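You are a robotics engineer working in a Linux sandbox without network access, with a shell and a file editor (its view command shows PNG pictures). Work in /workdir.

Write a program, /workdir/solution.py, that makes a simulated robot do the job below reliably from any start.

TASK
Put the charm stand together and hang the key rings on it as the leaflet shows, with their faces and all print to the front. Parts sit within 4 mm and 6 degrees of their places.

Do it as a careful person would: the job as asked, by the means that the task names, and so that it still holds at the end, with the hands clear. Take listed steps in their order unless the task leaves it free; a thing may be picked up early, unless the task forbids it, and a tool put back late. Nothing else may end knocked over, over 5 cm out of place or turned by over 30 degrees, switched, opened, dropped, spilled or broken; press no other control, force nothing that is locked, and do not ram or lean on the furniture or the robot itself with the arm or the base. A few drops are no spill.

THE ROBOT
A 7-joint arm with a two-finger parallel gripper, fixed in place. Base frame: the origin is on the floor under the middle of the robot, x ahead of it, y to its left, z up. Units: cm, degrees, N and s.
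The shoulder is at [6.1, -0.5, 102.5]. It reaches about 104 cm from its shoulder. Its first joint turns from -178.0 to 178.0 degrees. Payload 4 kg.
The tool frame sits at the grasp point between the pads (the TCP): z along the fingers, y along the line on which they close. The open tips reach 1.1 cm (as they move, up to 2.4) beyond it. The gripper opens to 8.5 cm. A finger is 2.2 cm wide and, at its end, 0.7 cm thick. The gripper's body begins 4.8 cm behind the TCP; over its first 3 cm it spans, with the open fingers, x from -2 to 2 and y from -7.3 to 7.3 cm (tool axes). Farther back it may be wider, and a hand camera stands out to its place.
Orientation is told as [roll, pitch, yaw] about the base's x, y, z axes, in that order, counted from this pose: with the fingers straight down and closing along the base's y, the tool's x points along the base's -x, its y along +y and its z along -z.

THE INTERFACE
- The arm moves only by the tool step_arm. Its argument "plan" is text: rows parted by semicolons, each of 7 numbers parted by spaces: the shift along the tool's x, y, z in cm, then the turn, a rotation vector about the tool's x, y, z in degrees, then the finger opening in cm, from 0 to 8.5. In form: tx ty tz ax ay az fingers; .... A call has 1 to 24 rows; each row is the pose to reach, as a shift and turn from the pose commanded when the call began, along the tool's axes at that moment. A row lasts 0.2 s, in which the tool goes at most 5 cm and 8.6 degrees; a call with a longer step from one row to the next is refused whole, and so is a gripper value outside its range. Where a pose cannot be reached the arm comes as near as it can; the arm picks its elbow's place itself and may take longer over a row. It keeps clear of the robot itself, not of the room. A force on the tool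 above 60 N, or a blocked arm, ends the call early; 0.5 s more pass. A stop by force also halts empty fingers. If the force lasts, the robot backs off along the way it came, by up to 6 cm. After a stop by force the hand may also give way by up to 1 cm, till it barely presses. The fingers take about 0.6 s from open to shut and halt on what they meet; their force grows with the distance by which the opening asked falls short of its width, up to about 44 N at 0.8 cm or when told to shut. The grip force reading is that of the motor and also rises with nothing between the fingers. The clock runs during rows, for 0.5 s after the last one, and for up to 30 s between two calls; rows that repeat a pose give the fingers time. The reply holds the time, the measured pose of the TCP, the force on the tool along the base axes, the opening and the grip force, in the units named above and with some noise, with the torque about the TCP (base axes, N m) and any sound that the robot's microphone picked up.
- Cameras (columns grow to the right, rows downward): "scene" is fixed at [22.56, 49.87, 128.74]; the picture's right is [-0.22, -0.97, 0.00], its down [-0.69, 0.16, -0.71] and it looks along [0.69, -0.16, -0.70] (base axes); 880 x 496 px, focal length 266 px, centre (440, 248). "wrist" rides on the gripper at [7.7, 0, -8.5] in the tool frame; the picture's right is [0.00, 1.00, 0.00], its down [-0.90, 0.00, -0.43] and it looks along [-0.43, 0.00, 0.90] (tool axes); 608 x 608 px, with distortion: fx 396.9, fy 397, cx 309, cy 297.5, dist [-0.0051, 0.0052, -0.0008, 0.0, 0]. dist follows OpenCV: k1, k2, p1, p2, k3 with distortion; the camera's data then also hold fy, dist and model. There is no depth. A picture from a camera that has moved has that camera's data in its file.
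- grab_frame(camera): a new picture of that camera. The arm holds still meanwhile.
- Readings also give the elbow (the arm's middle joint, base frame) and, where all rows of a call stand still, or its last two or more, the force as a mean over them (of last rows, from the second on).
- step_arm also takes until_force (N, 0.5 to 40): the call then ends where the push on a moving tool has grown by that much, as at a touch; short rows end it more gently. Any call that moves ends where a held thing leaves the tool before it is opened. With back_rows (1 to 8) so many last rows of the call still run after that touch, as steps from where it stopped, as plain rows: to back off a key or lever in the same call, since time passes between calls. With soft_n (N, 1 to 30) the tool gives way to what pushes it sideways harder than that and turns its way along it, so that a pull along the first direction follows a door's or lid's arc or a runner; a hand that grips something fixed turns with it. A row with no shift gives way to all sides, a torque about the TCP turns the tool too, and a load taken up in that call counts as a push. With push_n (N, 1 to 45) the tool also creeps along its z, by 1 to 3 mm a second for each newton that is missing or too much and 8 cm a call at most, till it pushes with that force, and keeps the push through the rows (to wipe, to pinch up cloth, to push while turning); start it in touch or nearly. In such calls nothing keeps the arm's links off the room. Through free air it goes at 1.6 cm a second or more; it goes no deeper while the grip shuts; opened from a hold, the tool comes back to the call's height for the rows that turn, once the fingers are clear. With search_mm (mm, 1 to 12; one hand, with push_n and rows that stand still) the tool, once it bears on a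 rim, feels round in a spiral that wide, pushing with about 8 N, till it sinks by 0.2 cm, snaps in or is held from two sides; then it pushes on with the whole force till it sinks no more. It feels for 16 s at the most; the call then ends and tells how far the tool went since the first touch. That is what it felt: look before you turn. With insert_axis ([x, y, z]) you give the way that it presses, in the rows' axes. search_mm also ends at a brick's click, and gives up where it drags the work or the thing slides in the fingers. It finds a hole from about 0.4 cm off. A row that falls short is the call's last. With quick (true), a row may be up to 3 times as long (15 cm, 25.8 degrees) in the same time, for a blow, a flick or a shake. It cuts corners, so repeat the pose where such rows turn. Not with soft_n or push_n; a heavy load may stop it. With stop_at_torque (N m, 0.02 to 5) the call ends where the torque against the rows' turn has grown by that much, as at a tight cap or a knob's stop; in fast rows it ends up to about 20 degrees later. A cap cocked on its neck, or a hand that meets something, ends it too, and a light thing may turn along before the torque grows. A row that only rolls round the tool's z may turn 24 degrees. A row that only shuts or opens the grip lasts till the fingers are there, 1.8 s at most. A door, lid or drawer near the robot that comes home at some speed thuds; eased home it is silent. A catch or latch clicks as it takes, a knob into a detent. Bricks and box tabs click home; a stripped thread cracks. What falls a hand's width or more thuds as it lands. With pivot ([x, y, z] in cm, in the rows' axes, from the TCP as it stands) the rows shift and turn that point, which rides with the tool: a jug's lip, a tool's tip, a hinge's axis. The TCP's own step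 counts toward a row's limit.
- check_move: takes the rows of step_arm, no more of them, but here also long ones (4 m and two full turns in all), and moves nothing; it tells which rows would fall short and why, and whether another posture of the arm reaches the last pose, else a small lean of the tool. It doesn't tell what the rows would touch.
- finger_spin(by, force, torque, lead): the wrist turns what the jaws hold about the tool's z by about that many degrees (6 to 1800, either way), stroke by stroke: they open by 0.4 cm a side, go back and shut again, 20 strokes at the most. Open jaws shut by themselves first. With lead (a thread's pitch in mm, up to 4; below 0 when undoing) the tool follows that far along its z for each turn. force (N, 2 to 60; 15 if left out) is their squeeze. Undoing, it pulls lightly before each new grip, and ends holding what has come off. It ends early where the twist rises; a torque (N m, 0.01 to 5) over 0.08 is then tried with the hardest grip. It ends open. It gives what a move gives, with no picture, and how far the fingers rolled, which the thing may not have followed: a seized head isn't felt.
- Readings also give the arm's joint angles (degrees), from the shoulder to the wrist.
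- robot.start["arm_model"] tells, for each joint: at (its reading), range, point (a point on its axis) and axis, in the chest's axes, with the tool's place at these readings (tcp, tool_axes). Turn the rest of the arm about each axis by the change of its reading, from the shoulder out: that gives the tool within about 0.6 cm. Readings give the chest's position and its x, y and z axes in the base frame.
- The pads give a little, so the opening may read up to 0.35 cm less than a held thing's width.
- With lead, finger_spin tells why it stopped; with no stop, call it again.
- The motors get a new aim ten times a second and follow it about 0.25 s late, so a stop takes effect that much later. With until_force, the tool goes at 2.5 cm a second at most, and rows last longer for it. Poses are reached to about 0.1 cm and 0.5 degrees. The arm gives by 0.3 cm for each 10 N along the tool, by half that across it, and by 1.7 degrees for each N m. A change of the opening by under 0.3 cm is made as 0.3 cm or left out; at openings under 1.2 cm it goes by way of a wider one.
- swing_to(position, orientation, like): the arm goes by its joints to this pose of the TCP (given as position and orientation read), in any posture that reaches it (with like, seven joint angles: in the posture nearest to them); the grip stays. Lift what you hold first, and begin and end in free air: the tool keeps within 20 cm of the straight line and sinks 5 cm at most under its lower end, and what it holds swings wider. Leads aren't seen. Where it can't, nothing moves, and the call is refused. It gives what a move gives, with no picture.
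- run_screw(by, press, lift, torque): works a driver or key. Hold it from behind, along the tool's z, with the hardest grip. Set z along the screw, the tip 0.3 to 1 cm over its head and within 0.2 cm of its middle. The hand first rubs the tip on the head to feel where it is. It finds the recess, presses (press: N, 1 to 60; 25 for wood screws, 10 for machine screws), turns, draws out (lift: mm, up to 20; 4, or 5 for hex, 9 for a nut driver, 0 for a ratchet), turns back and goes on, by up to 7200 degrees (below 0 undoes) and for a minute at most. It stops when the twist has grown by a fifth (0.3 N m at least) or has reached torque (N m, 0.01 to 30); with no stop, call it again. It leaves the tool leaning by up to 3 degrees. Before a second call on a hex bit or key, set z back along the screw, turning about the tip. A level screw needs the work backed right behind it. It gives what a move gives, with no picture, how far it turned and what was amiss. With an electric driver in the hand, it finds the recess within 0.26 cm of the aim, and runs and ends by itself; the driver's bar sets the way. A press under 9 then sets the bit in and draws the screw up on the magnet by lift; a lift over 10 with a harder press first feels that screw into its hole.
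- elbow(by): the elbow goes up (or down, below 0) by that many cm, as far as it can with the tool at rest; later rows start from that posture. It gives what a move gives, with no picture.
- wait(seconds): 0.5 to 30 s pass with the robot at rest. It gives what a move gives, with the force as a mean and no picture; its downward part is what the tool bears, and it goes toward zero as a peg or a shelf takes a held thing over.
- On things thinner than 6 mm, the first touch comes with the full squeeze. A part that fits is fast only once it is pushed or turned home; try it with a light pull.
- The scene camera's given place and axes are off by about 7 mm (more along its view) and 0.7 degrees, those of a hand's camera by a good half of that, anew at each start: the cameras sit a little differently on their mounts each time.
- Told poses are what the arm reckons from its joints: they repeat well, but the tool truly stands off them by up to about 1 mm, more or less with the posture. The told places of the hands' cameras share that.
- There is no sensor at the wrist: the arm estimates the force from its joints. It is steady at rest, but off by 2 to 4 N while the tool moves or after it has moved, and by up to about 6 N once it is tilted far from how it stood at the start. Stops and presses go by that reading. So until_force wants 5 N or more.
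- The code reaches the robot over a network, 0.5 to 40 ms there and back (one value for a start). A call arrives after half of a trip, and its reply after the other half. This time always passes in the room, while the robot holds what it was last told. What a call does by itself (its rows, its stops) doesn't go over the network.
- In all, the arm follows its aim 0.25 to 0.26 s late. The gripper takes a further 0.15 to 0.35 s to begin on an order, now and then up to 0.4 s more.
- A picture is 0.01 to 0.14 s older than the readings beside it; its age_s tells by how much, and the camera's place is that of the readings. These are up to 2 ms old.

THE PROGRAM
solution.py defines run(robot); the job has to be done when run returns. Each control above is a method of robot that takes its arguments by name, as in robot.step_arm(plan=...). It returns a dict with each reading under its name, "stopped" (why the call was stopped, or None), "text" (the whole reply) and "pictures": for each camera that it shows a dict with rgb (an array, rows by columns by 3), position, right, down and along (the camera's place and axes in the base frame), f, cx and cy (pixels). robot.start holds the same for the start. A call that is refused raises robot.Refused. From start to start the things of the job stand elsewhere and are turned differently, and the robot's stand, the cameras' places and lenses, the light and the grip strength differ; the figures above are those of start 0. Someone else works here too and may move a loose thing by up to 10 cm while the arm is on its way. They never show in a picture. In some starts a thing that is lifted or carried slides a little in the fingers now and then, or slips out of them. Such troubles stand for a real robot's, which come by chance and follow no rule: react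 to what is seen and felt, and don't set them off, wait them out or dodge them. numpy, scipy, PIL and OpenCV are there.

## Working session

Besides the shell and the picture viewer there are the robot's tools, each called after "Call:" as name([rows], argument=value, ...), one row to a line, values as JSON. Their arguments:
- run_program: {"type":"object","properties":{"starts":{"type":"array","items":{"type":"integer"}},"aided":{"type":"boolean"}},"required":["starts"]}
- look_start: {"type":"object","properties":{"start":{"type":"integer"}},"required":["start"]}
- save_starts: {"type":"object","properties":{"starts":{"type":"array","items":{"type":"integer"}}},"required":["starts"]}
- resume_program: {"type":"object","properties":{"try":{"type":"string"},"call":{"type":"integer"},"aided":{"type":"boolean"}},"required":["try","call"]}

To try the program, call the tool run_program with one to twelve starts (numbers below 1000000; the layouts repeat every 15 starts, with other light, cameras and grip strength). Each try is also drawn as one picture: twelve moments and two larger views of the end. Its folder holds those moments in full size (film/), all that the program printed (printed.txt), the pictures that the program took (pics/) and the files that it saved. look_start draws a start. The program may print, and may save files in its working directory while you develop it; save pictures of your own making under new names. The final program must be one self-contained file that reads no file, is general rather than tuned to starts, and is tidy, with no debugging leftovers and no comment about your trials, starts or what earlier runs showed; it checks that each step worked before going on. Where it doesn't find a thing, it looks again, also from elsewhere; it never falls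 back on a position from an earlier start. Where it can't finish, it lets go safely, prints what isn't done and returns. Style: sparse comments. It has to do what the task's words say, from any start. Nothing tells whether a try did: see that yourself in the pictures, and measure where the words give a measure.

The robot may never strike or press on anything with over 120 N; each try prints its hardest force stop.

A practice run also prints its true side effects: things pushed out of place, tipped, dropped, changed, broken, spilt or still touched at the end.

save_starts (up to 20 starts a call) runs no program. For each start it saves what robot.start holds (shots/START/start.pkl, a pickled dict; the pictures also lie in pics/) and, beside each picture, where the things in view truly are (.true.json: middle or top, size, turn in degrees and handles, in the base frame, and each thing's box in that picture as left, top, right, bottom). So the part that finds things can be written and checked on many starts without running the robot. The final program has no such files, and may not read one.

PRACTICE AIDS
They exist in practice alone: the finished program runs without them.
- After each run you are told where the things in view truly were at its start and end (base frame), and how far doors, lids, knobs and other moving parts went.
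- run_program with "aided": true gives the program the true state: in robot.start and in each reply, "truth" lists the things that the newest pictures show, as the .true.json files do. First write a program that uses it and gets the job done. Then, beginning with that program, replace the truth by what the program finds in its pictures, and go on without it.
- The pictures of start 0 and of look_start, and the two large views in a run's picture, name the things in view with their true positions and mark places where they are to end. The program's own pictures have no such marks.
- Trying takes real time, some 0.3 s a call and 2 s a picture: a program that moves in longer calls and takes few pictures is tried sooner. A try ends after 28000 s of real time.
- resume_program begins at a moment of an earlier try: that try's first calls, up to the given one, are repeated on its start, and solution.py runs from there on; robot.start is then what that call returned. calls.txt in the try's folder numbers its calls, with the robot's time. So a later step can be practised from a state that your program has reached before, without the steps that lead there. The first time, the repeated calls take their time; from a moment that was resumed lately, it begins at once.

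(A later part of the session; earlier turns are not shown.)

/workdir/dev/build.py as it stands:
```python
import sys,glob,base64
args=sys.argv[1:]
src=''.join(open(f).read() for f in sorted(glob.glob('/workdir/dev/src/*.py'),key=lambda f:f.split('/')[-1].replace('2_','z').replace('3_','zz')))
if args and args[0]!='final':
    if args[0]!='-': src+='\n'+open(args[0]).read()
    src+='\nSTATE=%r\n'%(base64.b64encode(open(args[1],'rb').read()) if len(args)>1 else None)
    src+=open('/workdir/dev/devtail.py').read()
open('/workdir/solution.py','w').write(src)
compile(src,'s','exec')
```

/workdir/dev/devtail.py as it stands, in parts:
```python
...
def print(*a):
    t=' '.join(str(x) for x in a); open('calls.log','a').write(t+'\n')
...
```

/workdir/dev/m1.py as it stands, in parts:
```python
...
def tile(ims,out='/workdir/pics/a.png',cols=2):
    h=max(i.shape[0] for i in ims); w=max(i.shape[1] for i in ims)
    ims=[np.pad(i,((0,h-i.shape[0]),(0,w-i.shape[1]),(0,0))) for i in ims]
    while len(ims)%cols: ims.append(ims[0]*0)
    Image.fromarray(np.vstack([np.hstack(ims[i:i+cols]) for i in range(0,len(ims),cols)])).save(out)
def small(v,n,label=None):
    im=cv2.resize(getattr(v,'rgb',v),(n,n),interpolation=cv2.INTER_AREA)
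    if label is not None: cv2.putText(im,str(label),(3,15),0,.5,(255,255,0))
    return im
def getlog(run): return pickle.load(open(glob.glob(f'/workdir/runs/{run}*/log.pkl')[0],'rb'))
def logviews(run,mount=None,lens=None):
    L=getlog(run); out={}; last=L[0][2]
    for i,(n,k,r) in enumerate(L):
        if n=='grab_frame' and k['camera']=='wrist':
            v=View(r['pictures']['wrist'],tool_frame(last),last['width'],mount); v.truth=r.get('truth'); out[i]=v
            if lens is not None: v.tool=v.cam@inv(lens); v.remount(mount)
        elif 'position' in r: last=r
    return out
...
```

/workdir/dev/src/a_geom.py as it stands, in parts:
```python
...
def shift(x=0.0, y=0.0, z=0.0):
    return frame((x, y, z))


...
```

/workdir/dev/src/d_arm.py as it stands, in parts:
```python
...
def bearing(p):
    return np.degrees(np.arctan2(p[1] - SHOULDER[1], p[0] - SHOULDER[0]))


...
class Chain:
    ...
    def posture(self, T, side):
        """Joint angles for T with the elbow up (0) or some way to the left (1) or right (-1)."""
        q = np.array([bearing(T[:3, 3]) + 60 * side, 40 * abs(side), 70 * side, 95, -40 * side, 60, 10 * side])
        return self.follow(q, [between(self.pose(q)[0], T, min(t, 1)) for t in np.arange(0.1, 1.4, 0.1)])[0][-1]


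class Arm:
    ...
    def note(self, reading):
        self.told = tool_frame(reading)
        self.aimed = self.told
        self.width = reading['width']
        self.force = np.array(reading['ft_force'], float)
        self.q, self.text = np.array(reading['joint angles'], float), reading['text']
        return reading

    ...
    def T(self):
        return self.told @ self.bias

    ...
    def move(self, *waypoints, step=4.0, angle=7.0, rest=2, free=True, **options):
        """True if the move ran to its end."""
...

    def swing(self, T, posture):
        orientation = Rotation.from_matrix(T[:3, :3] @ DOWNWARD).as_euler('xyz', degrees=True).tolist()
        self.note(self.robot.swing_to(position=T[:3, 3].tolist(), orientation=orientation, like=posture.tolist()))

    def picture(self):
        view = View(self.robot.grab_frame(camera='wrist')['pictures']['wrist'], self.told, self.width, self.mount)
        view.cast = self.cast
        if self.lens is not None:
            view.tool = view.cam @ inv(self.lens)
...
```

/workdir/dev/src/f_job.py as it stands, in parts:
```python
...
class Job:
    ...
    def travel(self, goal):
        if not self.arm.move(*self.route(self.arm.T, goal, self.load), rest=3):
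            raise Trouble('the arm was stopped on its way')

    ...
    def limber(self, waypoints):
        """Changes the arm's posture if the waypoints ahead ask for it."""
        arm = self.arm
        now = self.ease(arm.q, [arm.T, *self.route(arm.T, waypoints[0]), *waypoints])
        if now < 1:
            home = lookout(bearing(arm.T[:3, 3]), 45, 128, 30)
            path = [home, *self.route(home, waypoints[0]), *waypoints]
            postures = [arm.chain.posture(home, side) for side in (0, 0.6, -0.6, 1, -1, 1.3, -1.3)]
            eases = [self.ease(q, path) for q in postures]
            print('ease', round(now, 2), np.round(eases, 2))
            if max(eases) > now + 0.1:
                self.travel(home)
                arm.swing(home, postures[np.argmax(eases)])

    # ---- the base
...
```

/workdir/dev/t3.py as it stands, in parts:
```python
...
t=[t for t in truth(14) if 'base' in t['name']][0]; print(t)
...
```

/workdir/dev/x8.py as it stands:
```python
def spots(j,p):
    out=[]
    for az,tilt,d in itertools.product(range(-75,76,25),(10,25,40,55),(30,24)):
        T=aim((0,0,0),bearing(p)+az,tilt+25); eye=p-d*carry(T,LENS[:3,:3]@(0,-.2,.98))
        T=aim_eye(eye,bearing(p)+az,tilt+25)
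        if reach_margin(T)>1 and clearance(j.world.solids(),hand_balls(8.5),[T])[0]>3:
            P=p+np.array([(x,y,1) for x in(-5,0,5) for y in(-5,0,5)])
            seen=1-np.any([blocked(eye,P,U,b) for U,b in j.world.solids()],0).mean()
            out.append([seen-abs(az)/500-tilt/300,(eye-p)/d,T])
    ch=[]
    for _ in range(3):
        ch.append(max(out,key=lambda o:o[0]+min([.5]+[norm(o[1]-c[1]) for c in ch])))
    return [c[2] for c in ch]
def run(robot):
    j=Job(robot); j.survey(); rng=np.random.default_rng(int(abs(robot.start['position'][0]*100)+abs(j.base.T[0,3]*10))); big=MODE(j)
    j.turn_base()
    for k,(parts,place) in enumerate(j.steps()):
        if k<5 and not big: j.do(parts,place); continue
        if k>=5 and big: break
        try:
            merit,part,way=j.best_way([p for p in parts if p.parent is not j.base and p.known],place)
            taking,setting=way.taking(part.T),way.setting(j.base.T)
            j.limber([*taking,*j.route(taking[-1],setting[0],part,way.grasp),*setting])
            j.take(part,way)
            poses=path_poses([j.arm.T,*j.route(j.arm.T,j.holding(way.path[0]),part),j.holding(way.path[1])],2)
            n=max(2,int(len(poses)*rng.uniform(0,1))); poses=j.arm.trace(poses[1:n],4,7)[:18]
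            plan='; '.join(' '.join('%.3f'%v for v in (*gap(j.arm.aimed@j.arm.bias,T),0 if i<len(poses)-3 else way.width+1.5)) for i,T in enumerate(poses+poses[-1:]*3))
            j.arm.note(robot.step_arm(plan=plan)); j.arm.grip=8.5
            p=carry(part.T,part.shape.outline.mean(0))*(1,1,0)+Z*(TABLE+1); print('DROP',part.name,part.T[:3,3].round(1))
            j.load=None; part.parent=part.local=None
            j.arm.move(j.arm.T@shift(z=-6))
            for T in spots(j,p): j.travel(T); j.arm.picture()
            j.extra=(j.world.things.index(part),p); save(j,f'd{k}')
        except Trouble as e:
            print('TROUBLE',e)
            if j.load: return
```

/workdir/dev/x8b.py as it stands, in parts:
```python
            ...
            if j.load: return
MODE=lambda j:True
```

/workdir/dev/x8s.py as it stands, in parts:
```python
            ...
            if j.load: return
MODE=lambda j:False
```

```bash
cd /workdir && tail -9 runs/023_start120/calls.log | cut -c1-220; echo; tail -24 runs/023_start126/calls.log | cut -c1-260
cat > dev/t30.py <<'E'
exec(open('/workdir/dev/m1.py').read())
V=logviews('023_start120'); ks=sorted(V); ims=[small(V[k],400,k) for k in ks[-2:]]
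V=logviews('023_start126'); ks=sorted(V); ims+=[small(V[k],400,k) for k in ks[-4:]]
tile(ims,cols=3)
E
python3 dev/t30.py
```

```text
TROUBLE dropped
! DROP rail [38.2 46.9 78. ]
  #56 step_ t=139 p=[38.05, 46.75, 82.01] w=8.53 F=[2, -1, 0] q= 
  #57 step_ t=141 p=[38.04, 46.74, 92.08] w=8.53 F=[1, -1, 1] q= 
  #58 step_ t=143 p=[29.86, 34.68, 100.63] w=8.53 F=[1, -3, 3] q= 
  #60 step_ t=145 p=[31.53, 22.53, 100.58] w=8.53 F=[1, -2, 2] q= 
  #62 step_ t=148 p=[17.96, 31.9, 100.59] w=8.53 F=[2, -2, 2] q= 
! search rail None
SAVED drop at call 63

load [ 0.   -0.01 -0.01 -0.01 -0.4   0.  ] 0.97 122 5.15
  #118 step_ t=277 p=[61.72, 28.14, 82.05] w=6.76 F=[0, -1, 1] q=[-15, 58, -52, 95, 48, 20, 10] 
DROP pink dish [62.1 28.9 79. ]
  #119 step_ t=279 p=[60.12, 25.12, 86.95] w=8.51 F=[-2, 0, 1] q= 
  #120 step_ t=282 p=[51.3, 23.37, 91.72] w=8.51 F=[0, -2, 3] q= 
  #122 step_ t=285 p=[43.21, 28.11, 83.37] w=8.51 F=[2, -1, 2] q=[106, 66, 49, 137, -41, -30, -44] 
  #124 step_ t=289 p=[50.5, 13.95, 83.39] w=8.51 F=[0, 1, 3] q=[-7, 54, 13, 136, 66, -78, 5] 
SAVED d5 at call 125
  #126 step_ t=292 p=[65.08, -5.33, 82.7] w=6.83 F=[1, -1, 0] q=[-5, 39, 11, 109, 85, -22, -64] 
look green dish [-0.08 -0.01  0.06  0.   -0.01 -0.  ] 0.99 122
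  #128 step_ until_force=12 t=296 p=[68.82, -4.24, 77.01] w=6.83 F=[0, 0, 2] q= 
  #129 step_ t=298 p=[68.82, -4.24, 77.02] w=5.08 F=[0, 0, 2] q= 
held [-0.04  0.06  0.01  0.03  0.24  0.01] 5.08
  #130 step_ until_force=25 t=301 p=[68.79, -4.24, 80.48] w=5.08 F=[1, -2, 0] q= 
load [ 0.01 -0.    0.02  0.    0.54  0.  ] 0.93 122 5.08
  #132 step_ t=303 p=[69.6, 0.93, 84.51] w=6.67 F=[0, -2, 0] q= 
DROP green dish [70.3  1.3 81.4]
  #133 step_ t=305 p=[66.46, -0.36, 89.44] w=8.49 F=[1, -1, 1] q= 
  #134 step_ t=307 p=[58.12, 0.97, 91.7] w=8.49 F=[0, 0, 1] q= 
  #136 step_ t=310 p=[52.96, 8.87, 83.3] w=8.49 F=[-1, 1, 4] q=[87, 77, 64, 136, -7, -22, -80] 
  #138 step_ t=314 p=[53.32, -7.13, 83.4] w=8.49 F=[1, -1, 3] q=[-1, 71, 57, 136, 60, -117, -17] 
SAVED d6 at call 139
ease -0.03 [ 1.    1.    1.    1.    0.27  1.   -0.03]
  #140 step_ t=318 p=[48.01, -6.3, 116.85] w=8.49 F=[2, -1, 1] q=[61, 40, 131, 98, 123, -91, -125] 
```

View /workdir/pics/a.png

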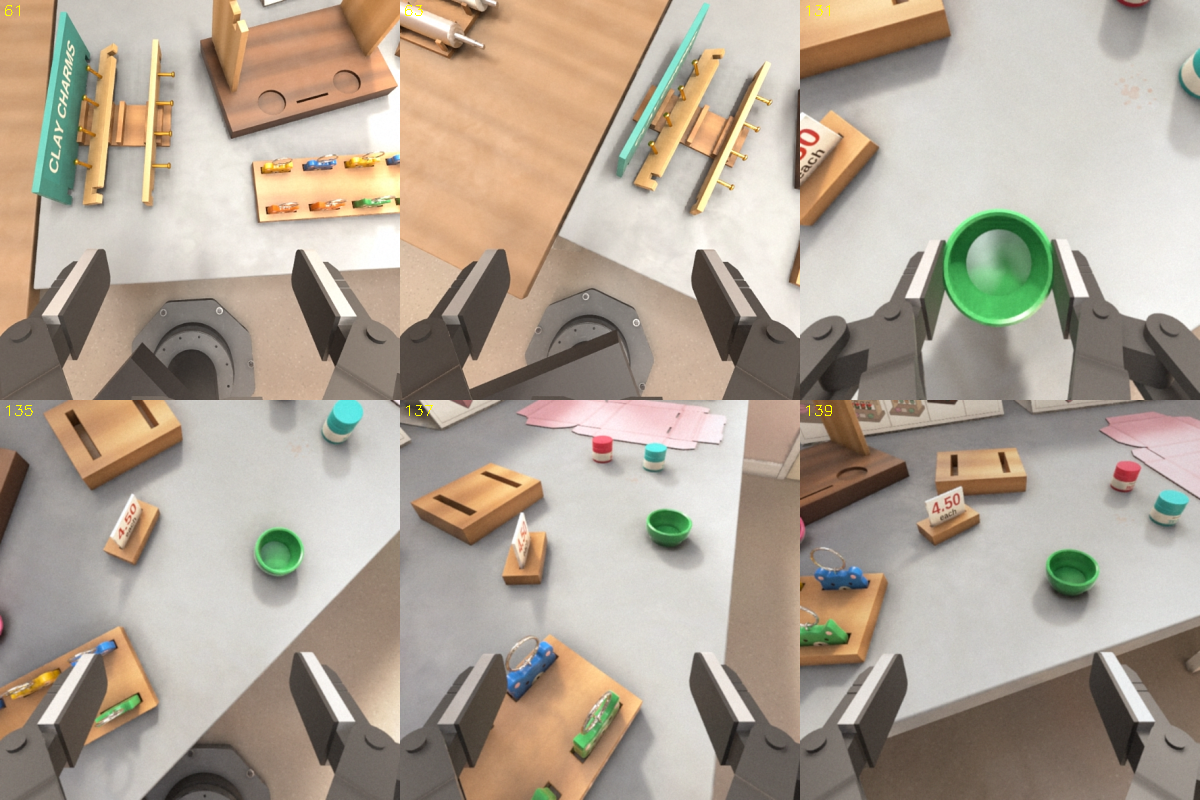

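```bash
cd /workdir && tail -19 runs/023_start120/calls.log | head -11 | cut -c1-260; python3 dev/slips.py 023_start120; cat > dev/t30.py <<'E'
exec(open('/workdir/dev/m1.py').read())
L=getlog('023_start120')
for i in range(50,58):
    r=L[i][2]; print(i,L[i][0],r.get('width'),[(t['centre'],t['tilt']) for t in r.get('truth',[]) if 'rail' in t['name'] and t['centre'][1]>44 and 'hold' not in t['name']])
E
python3 dev/t30.py
```

```text
look base [ 0.06  0.13 -0.01 -0.06 -0.03  0.56] 0.97 362
placed [ 0.01  0.11 -0.05  0.17  0.01 -0.34] 0.99 193
STEP rail 0.31 tilt 10
  #50 step_ t=129 p=[37.16, 45.87, 85.32] w=2.12 F=[1, -1, 1] q=[62, 37, 8, 91, -4, 41, -12] 
look rail holder [ 0.05  0.08  0.    0.03  0.02 -0.01] 1.0 589
  #52 step_ until_force=12 t=133 p=[38.05, 46.74, 78.44] w=2.12 F=[0, -1, 2] q= 
  #53 step_ t=134 p=[38.05, 46.74, 78.45] w=0.88 F=[0, -2, 3] q= 
held [-0.    0.03  0.03  0.02 -0.11  0.11] 0.88
  #54 step_ until_force=25 t=137 p=[38.06, 46.75, 82.01] w=0.00 F=[2, 0, 0] q= stopped in row 8: the held thing left the tool; the commanded pose is now the measured one
load [ 0.   -0.05  0.17  0.02  0.11  0.26] 0.64 70 0.0
TROUBLE dropped
023_start120
   #54 grip3 peg rail LEFT dt=2.3 dz=3.6 dxy=0.0 [([43.1, 41.3, 76.1], 0), ([36.5, 48.8, 76.8], 122)]
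   #54 grip3 peg rail [-2.6  2.9 -2.9] tilt 122 dt=2.3 dz=3.6 uf
50 step_arm 2.12 [([39.1, 45.9, 76.1], 0)]
51 grab_frame None [([39.1, 45.9, 76.1], 0)]
52 step_arm 2.12 [([39.1, 45.9, 76.1], 0)]
53 step_arm 0.88 [([39.1, 45.9, 76.1], 0)]
54 step_arm 0.0 [([36.5, 48.8, 76.8], 122)]
55 grab_frame None [([36.5, 48.8, 76.8], 122)]
56 step_arm 8.53 [([36.5, 48.8, 76.8], 121)]
57 step_arm 8.53 [([36.5, 48.8, 76.8], 121)]
```

```bash
cd /workdir
python3 - <<'E'
p='dev/src/d_arm.py'; s=open(p).read()
s=s.replace('''        self.note(self.robot.swing_to(position=T[:3, 3].tolist(), orientation=orientation, like=posture.tolist()))
''','''        try:
            self.note(self.robot.swing_to(position=T[:3, 3].tolist(), orientation=orientation, like=posture.tolist()))
        except self.robot.Refused:
            return False
        return True
''').replace('''    def swing(self, T, posture):
''','''    def swing(self, T, posture):
        """False if the arm finds no way there."""
''')
open(p,'w').write(s)
p='dev/src/f_job.py'; s=open(p).read()
s=s.replace('''                arm.swing(home, postures[np.argmax(eases)])
''','''                any(arm.swing(home, postures[i]) for i in np.argsort(eases)[::-1] if eases[i] > now)
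''')
open(p,'w').write(s)
s=open('dev/x8.py').read()
s=s.replace("range(-75,76,25),(10,25,40,55),(30,24)","range(-45,46,15),(-5,10,25,40),(32,26)").replace("for T in spots(j,p): j.travel(T); j.arm.picture()","for T in sorted(spots(j,p),key=lambda T:bearing(T[:3,3])): j.limber([T]); j.travel(T); j.arm.picture()")
s=s.replace("j.arm.move(j.arm.T@shift(z=-6))","j.arm.move(j.arm.T@shift(z=-6),shift(z=8)@j.arm.T@shift(z=-6))")
open('dev/x8.py','w').write(s)
open('dev/x8s.py','w').write(s+"MODE=lambda j:False\n")
open('dev/x8b.py','w').write(s+"MODE=lambda j:True\n")
E
python3 dev/build.py dev/x8b.py
```

```text
(no output)
```

Call:
run_program(starts=[127,128,129], aided=true)

```text
start 127: the program crashed; ended at 71 s after 15 calls; force stops 0; side effects: none; picture: runs/024_start127/film.png
truly, at the start (base frame, cm): slotted stand base middle [68.8, 32.1, 75.2], turned -49.0 degrees; stepped side panel middle [82.6, 15.4, 85.4], turned -41.0 degrees; stepped side panel middle [88.3, 10.3, 85.4], turned -41.0 degrees; peg rail middle [40.6, 40.1, 76.1], turned 46.0 degrees; peg rail middle [36.3, 44.3, 76.1], turned 46.0 degrees; header sign middle [31.1, 49.4, 78.4], turned 46.0 degrees; price tag middle [75.0, 3.8, 76.5], turned -37.0 degrees; pink clay dish middle [83.5, -1.2, 75.1], turned 68.0 degrees; green clay dish middle [63.6, -0.9, 75.1], turned -90.0 degrees; orange cat key ring middle [43.6, 25.3, 77.3], turned -55.0 degrees; green cat key ring middle [54.2, 10.1, 77.3], turned -55.0 degrees; orange cat key ring middle [47.1, 20.3, 77.3], turned -55.0 degrees; green cat key ring middle [50.6, 15.2, 77.3], turned -55.0 degrees; blue bear key ring middle [52.0, 23.7, 77.3], turned -55.0 degrees; yellow bear key ring middle [55.6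, 18.6, 77.3], turned -55.0 degrees; blue bear key ring middle [59.1, 13.5, 77.3], turned -55.0 degrees
truly, at the end (base frame, cm): slotted stand base middle [75.5, 39.2, 75.2], turned -47.0 degrees; stepped side panel middle [82.6, 15.4, 85.4], turned -41.0 degrees; stepped side panel middle [88.3, 10.3, 85.4], turned -41.0 degrees; peg rail middle [40.6, 40.1, 76.1], turned 46.0 degrees; peg rail middle [36.3, 44.3, 76.1], turned 46.0 degrees; header sign middle [31.1, 49.4, 78.4], turned 46.0 degrees; price tag middle [75.0, 3.8, 76.5], turned -37.0 degrees; pink clay dish middle [83.5, -1.2, 75.1], turned 68.0 degrees; green clay dish middle [63.6, -0.9, 75.1], turned -90.0 degrees; orange cat key ring middle [43.6, 25.3, 77.3], turned -55.0 degrees; green cat key ring middle [54.2, 10.1, 77.3], turned -55.0 degrees; orange cat key ring middle [47.1, 20.3, 77.3], turned -55.0 degrees; green cat key ring middle [50.6, 15.2, 77.3], turned -55.0 degrees; blue bear key ring middle [52.0, 23.7, 77.3], turned -55.0 degrees; yellow bear key ring middle [55.6, 18.6, 77.3], turned -55.0 degrees; blue bear key ring middle [59.1, 13.5, 77.3], turned -55.0 degrees
Traceback (most recent call last):
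  File "solution.py", line 1633, in run
    try: _run(LOG)
         ~~~~^^^^^
  File "solution.py", line 1589, in run
    j.turn_base()
    ~~~~~~~~~~~^^
  File "solution.py", line 1410, in turn_base
    self.slide(*legs[0])
    ~~~~~~~~~~^^^^^^^^^^
  File "solution.py", line 1419, in slide
    self.look(base)
    ~~~~~~~~~^^^^^^
  File "solution.py", line 1305, in look
    raise Trouble('lost ' + root.name)
<run_path>.Trouble: lost base

start 128: the program ran to its end; ended at 248 s after 106 calls; force stops 0; side effects: none; picture: runs/024_start128/film.png
truly, at the start (base frame, cm): slotted stand base middle [65.7, 33.0, 75.2], turned -44.0 degrees; stepped side panel middle [76.6, 17.6, 85.4], turned -39.0 degrees; stepped side panel middle [82.4, 12.8, 85.4], turned -39.0 degrees; peg rail middle [52.6, 49.8, 76.1], turned 47.0 degrees; peg rail middle [48.2, 53.9, 76.1], turned 47.0 degrees; header sign middle [42.8, 58.9, 78.4], turned 47.0 degrees; price tag middle [72.3, 6.3, 76.5], turned -12.0 degrees; pink clay dish middle [67.7, -5.0, 75.1], turned 126.0 degrees; green clay dish middle [101.3, 13.1, 75.1], turned -131.0 degrees; orange cat key ring middle [43.4, 20.7, 77.3], turned -35.0 degrees; green cat key ring middle [58.5, 9.9, 77.3], turned -35.0 degrees; orange cat key ring middle [48.4, 17.1, 77.3], turned -35.0 degrees; green cat key ring middle [53.5, 13.5, 77.3], turned -35.0 degrees; blue bear key ring middle [51.9, 22.0, 77.3], turned -35.0 degrees; yellow bear key ring middle [56.9, 18.4, 77.3], turned -35.0 degrees; blue bear key ring middle [62.0, 14.8, 77.3], turned -35.0 degrees
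truly, at the end (base frame, cm): slotted stand base middle [62.6, 33.1, 75.2], turned -25.0 degrees; stepped side panel middle [81.6, 31.5, 76.3], turned 4.0 degrees; stepped side panel middle [74.3, 14.9, 76.8], turned -14.0 degrees; peg rail middle [63.1, 36.8, 78.2], turned -28.0 degrees; peg rail middle [61.3, 32.2, 79.0], turned -24.0 degrees; header sign middle [48.6, 55.6, 76.0], turned 24.0 degrees; price tag middle [72.3, 6.3, 76.5], turned -12.0 degrees; pink clay dish middle [67.7, -5.0, 75.1], turned 126.0 degrees; green clay dish middle [101.3, 13.1, 75.1], turned -131.0 degrees; orange cat key ring middle [43.4, 20.7, 77.3], turned -35.0 degrees; green cat key ring middle [58.5, 9.9, 77.3], turned -35.0 degrees; orange cat key ring middle [48.4, 17.1, 77.3], turned -35.0 degrees; green cat key ring middle [53.5, 13.5, 77.3], turned -35.0 degrees; blue bear key ring middle [51.9, 22.0, 77.3], turned -35.0 degrees; yellow bear key ring middle [56.9, 18.4, 77.3], turned -35.0 degrees; blue bear key ring middle [62.0, 14.8, 77.3], turned -35.0 degrees

start 129: the program ran to its end; ended at 208 s after 85 calls; force stops 0; side effects: none; picture: runs/024_start129/film.png
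truly, at the start (base frame, cm): slotted stand base middle [56.2, 38.9, 75.2], turned -3.0 degrees; stepped side panel middle [75.0, 25.1, 85.4], turned -48.0 degrees; stepped side panel middle [80.1, 19.4, 85.4], turned -48.0 degrees; peg rail middle [33.8, 46.8, 76.1], turned 44.0 degrees; peg rail middle [29.6, 51.2, 76.1], turned 44.0 degrees; header sign middle [24.6, 56.5, 78.4], turned 44.0 degrees; price tag middle [61.6, 8.7, 76.5], turned -23.0 degrees; pink clay dish middle [70.5, -6.5, 75.1], turned 152.0 degrees; green clay dish middle [82.9, 8.2, 75.1], turned -160.0 degrees; orange cat key ring middle [26.8, 26.3, 77.3], turned -48.0 degrees; green cat key ring middle [39.2, 12.5, 77.3], turned -48.0 degrees; orange cat key ring middle [30.9, 21.7, 77.3], turned -48.0 degrees; green cat key ring middle [35.1, 17.1, 77.3], turned -48.0 degrees; blue bear key ring middle [35.4, 25.7, 77.3], turned -48.0 degrees; yellow bear key ring middle [39.5, 21.1, 77.3], turned -48.0 degrees; blue bear key ring middle [43.7, 16.5, 77.3], turned -48.0 degrees
truly, at the end (base frame, cm): slotted stand base middle [56.2, 38.9, 75.2], turned -3.0 degrees; stepped side panel middle [56.6, 28.0, 76.3], turned -93.0 degrees; stepped side panel middle [69.9, 46.8, 76.8], turned 6.0 degrees; peg rail middle [39.2, 46.6, 75.8], turned 43.0 degrees; peg rail middle [53.7, 38.3, 78.6], turned -4.0 degrees; header sign middle [32.7, 49.8, 76.0], turned 37.0 degrees; price tag middle [61.6, 8.7, 76.5], turned -23.0 degrees; pink clay dish middle [70.5, -6.5, 75.1], turned 152.0 degrees; green clay dish middle [82.9, 8.2, 75.1], turned -160.0 degrees; orange cat key ring middle [26.8, 26.3, 77.3], turned -48.0 degrees; green cat key ring middle [39.2, 12.5, 77.3], turned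 -48.0 degrees; orange cat key ring middle [30.9, 21.7, 77.3], turned -48.0 degrees; green cat key ring middle [35.1, 17.1, 77.3], turned -48.0 degrees; blue bear key ring middle [35.4, 25.7, 77.3], turned -48.0 degrees; yellow bear key ring middle [39.5, 21.1, 77.3], turned -48.0 degrees; blue bear key ring middle [43.7, 16.5, 77.3], turned -48.0 degrees
```

```bash
cd /workdir; wc -l dev/src/*.py; ls dev runs
```

```text
  170 dev/src/a_geom.py
  197 dev/src/b_shapes.py
  168 dev/src/c2_find.py
  183 dev/src/c_view.py
  159 dev/src/d_arm.py
  113 dev/src/e2_ways.py
  104 dev/src/e3_drag.py
  122 dev/src/e_world.py
  356 dev/src/f_job.py
 1572 total
dev:
build.py
c2_old.py
data
devtail.py
ends.py
leaf0.npy
leaflet0.npy
leaflet1.npy
leaflet10.npy
leaflet11.npy
leaflet12.npy
leaflet13.npy
leaflet14.npy
leaflet2.npy
leaflet3.npy
leaflet4.npy
leaflet5.npy
leaflet6.npy
leaflet7.npy
leaflet8.npy
leaflet9.npy
lib0.py
m1.py
m10.py
m2.py
m3.py
m4.py
m5.py
m6.py
m7.py
m8.py
m9.py
meas0.py
mont.py
mount0.npy
mount0_fine.npy
mount1.npy
mount10.npy
mount11.npy
mount12.npy
mount13.npy
mount14.npy
mount2.npy
mount3.npy
mount4.npy
mount5.npy
mount6.npy
mount7.npy
mount8.npy
mount9.npy
replay.py
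score.py
slips.py
src
t1.py
t10.py
t11.py
t12.py
t13.py
t2.py
t20.py
t21.py
t22.py
t23.py
t24.py
t25.py
t26.py
t27.py
t3.py
t30.py
t31.py
t32.py
t32b.py
t33.py
t4.py
t5.py
t6.py
t7.py
t8.py
t9.py
world0.pkl
world1.pkl
world10.pkl
world11.pkl
world12.pkl
world13.pkl
world14.pkl
world2.pkl
world3.pkl
world4.pkl
world5.pkl
world6.pkl
world7.pkl
world8.pkl
world9.pkl
x1.py
x2.py
x3.py
x4.py
x5.py
x6.py
x7.py
x8.py
x8b.py
x8s.py
x_survey.py

runs:
002_start0
003_start3
004_start0
005_start0
005_start1
006_start10
006_start11
006_start12
006_start13
006_start2
006_start3
006_start4
006_start5
006_start6
006_start7
006_start8
006_start9
007_start14
008_start0
009_start0
010_start0
011_start0
012_start0
013_start1
014_start1
015_start1
016_start9
017_start1
018_start1
019_start0
019_start2
019_start3
019_start4
019_start5
019_start6
020_start2
020_start3
020_start6
020_start9
021_start100
021_start9
022_start101
022_start102
022_start103
022_start104
022_start112
022_start113
023_start120
023_start126
024_start127
024_start128
024_start129
```

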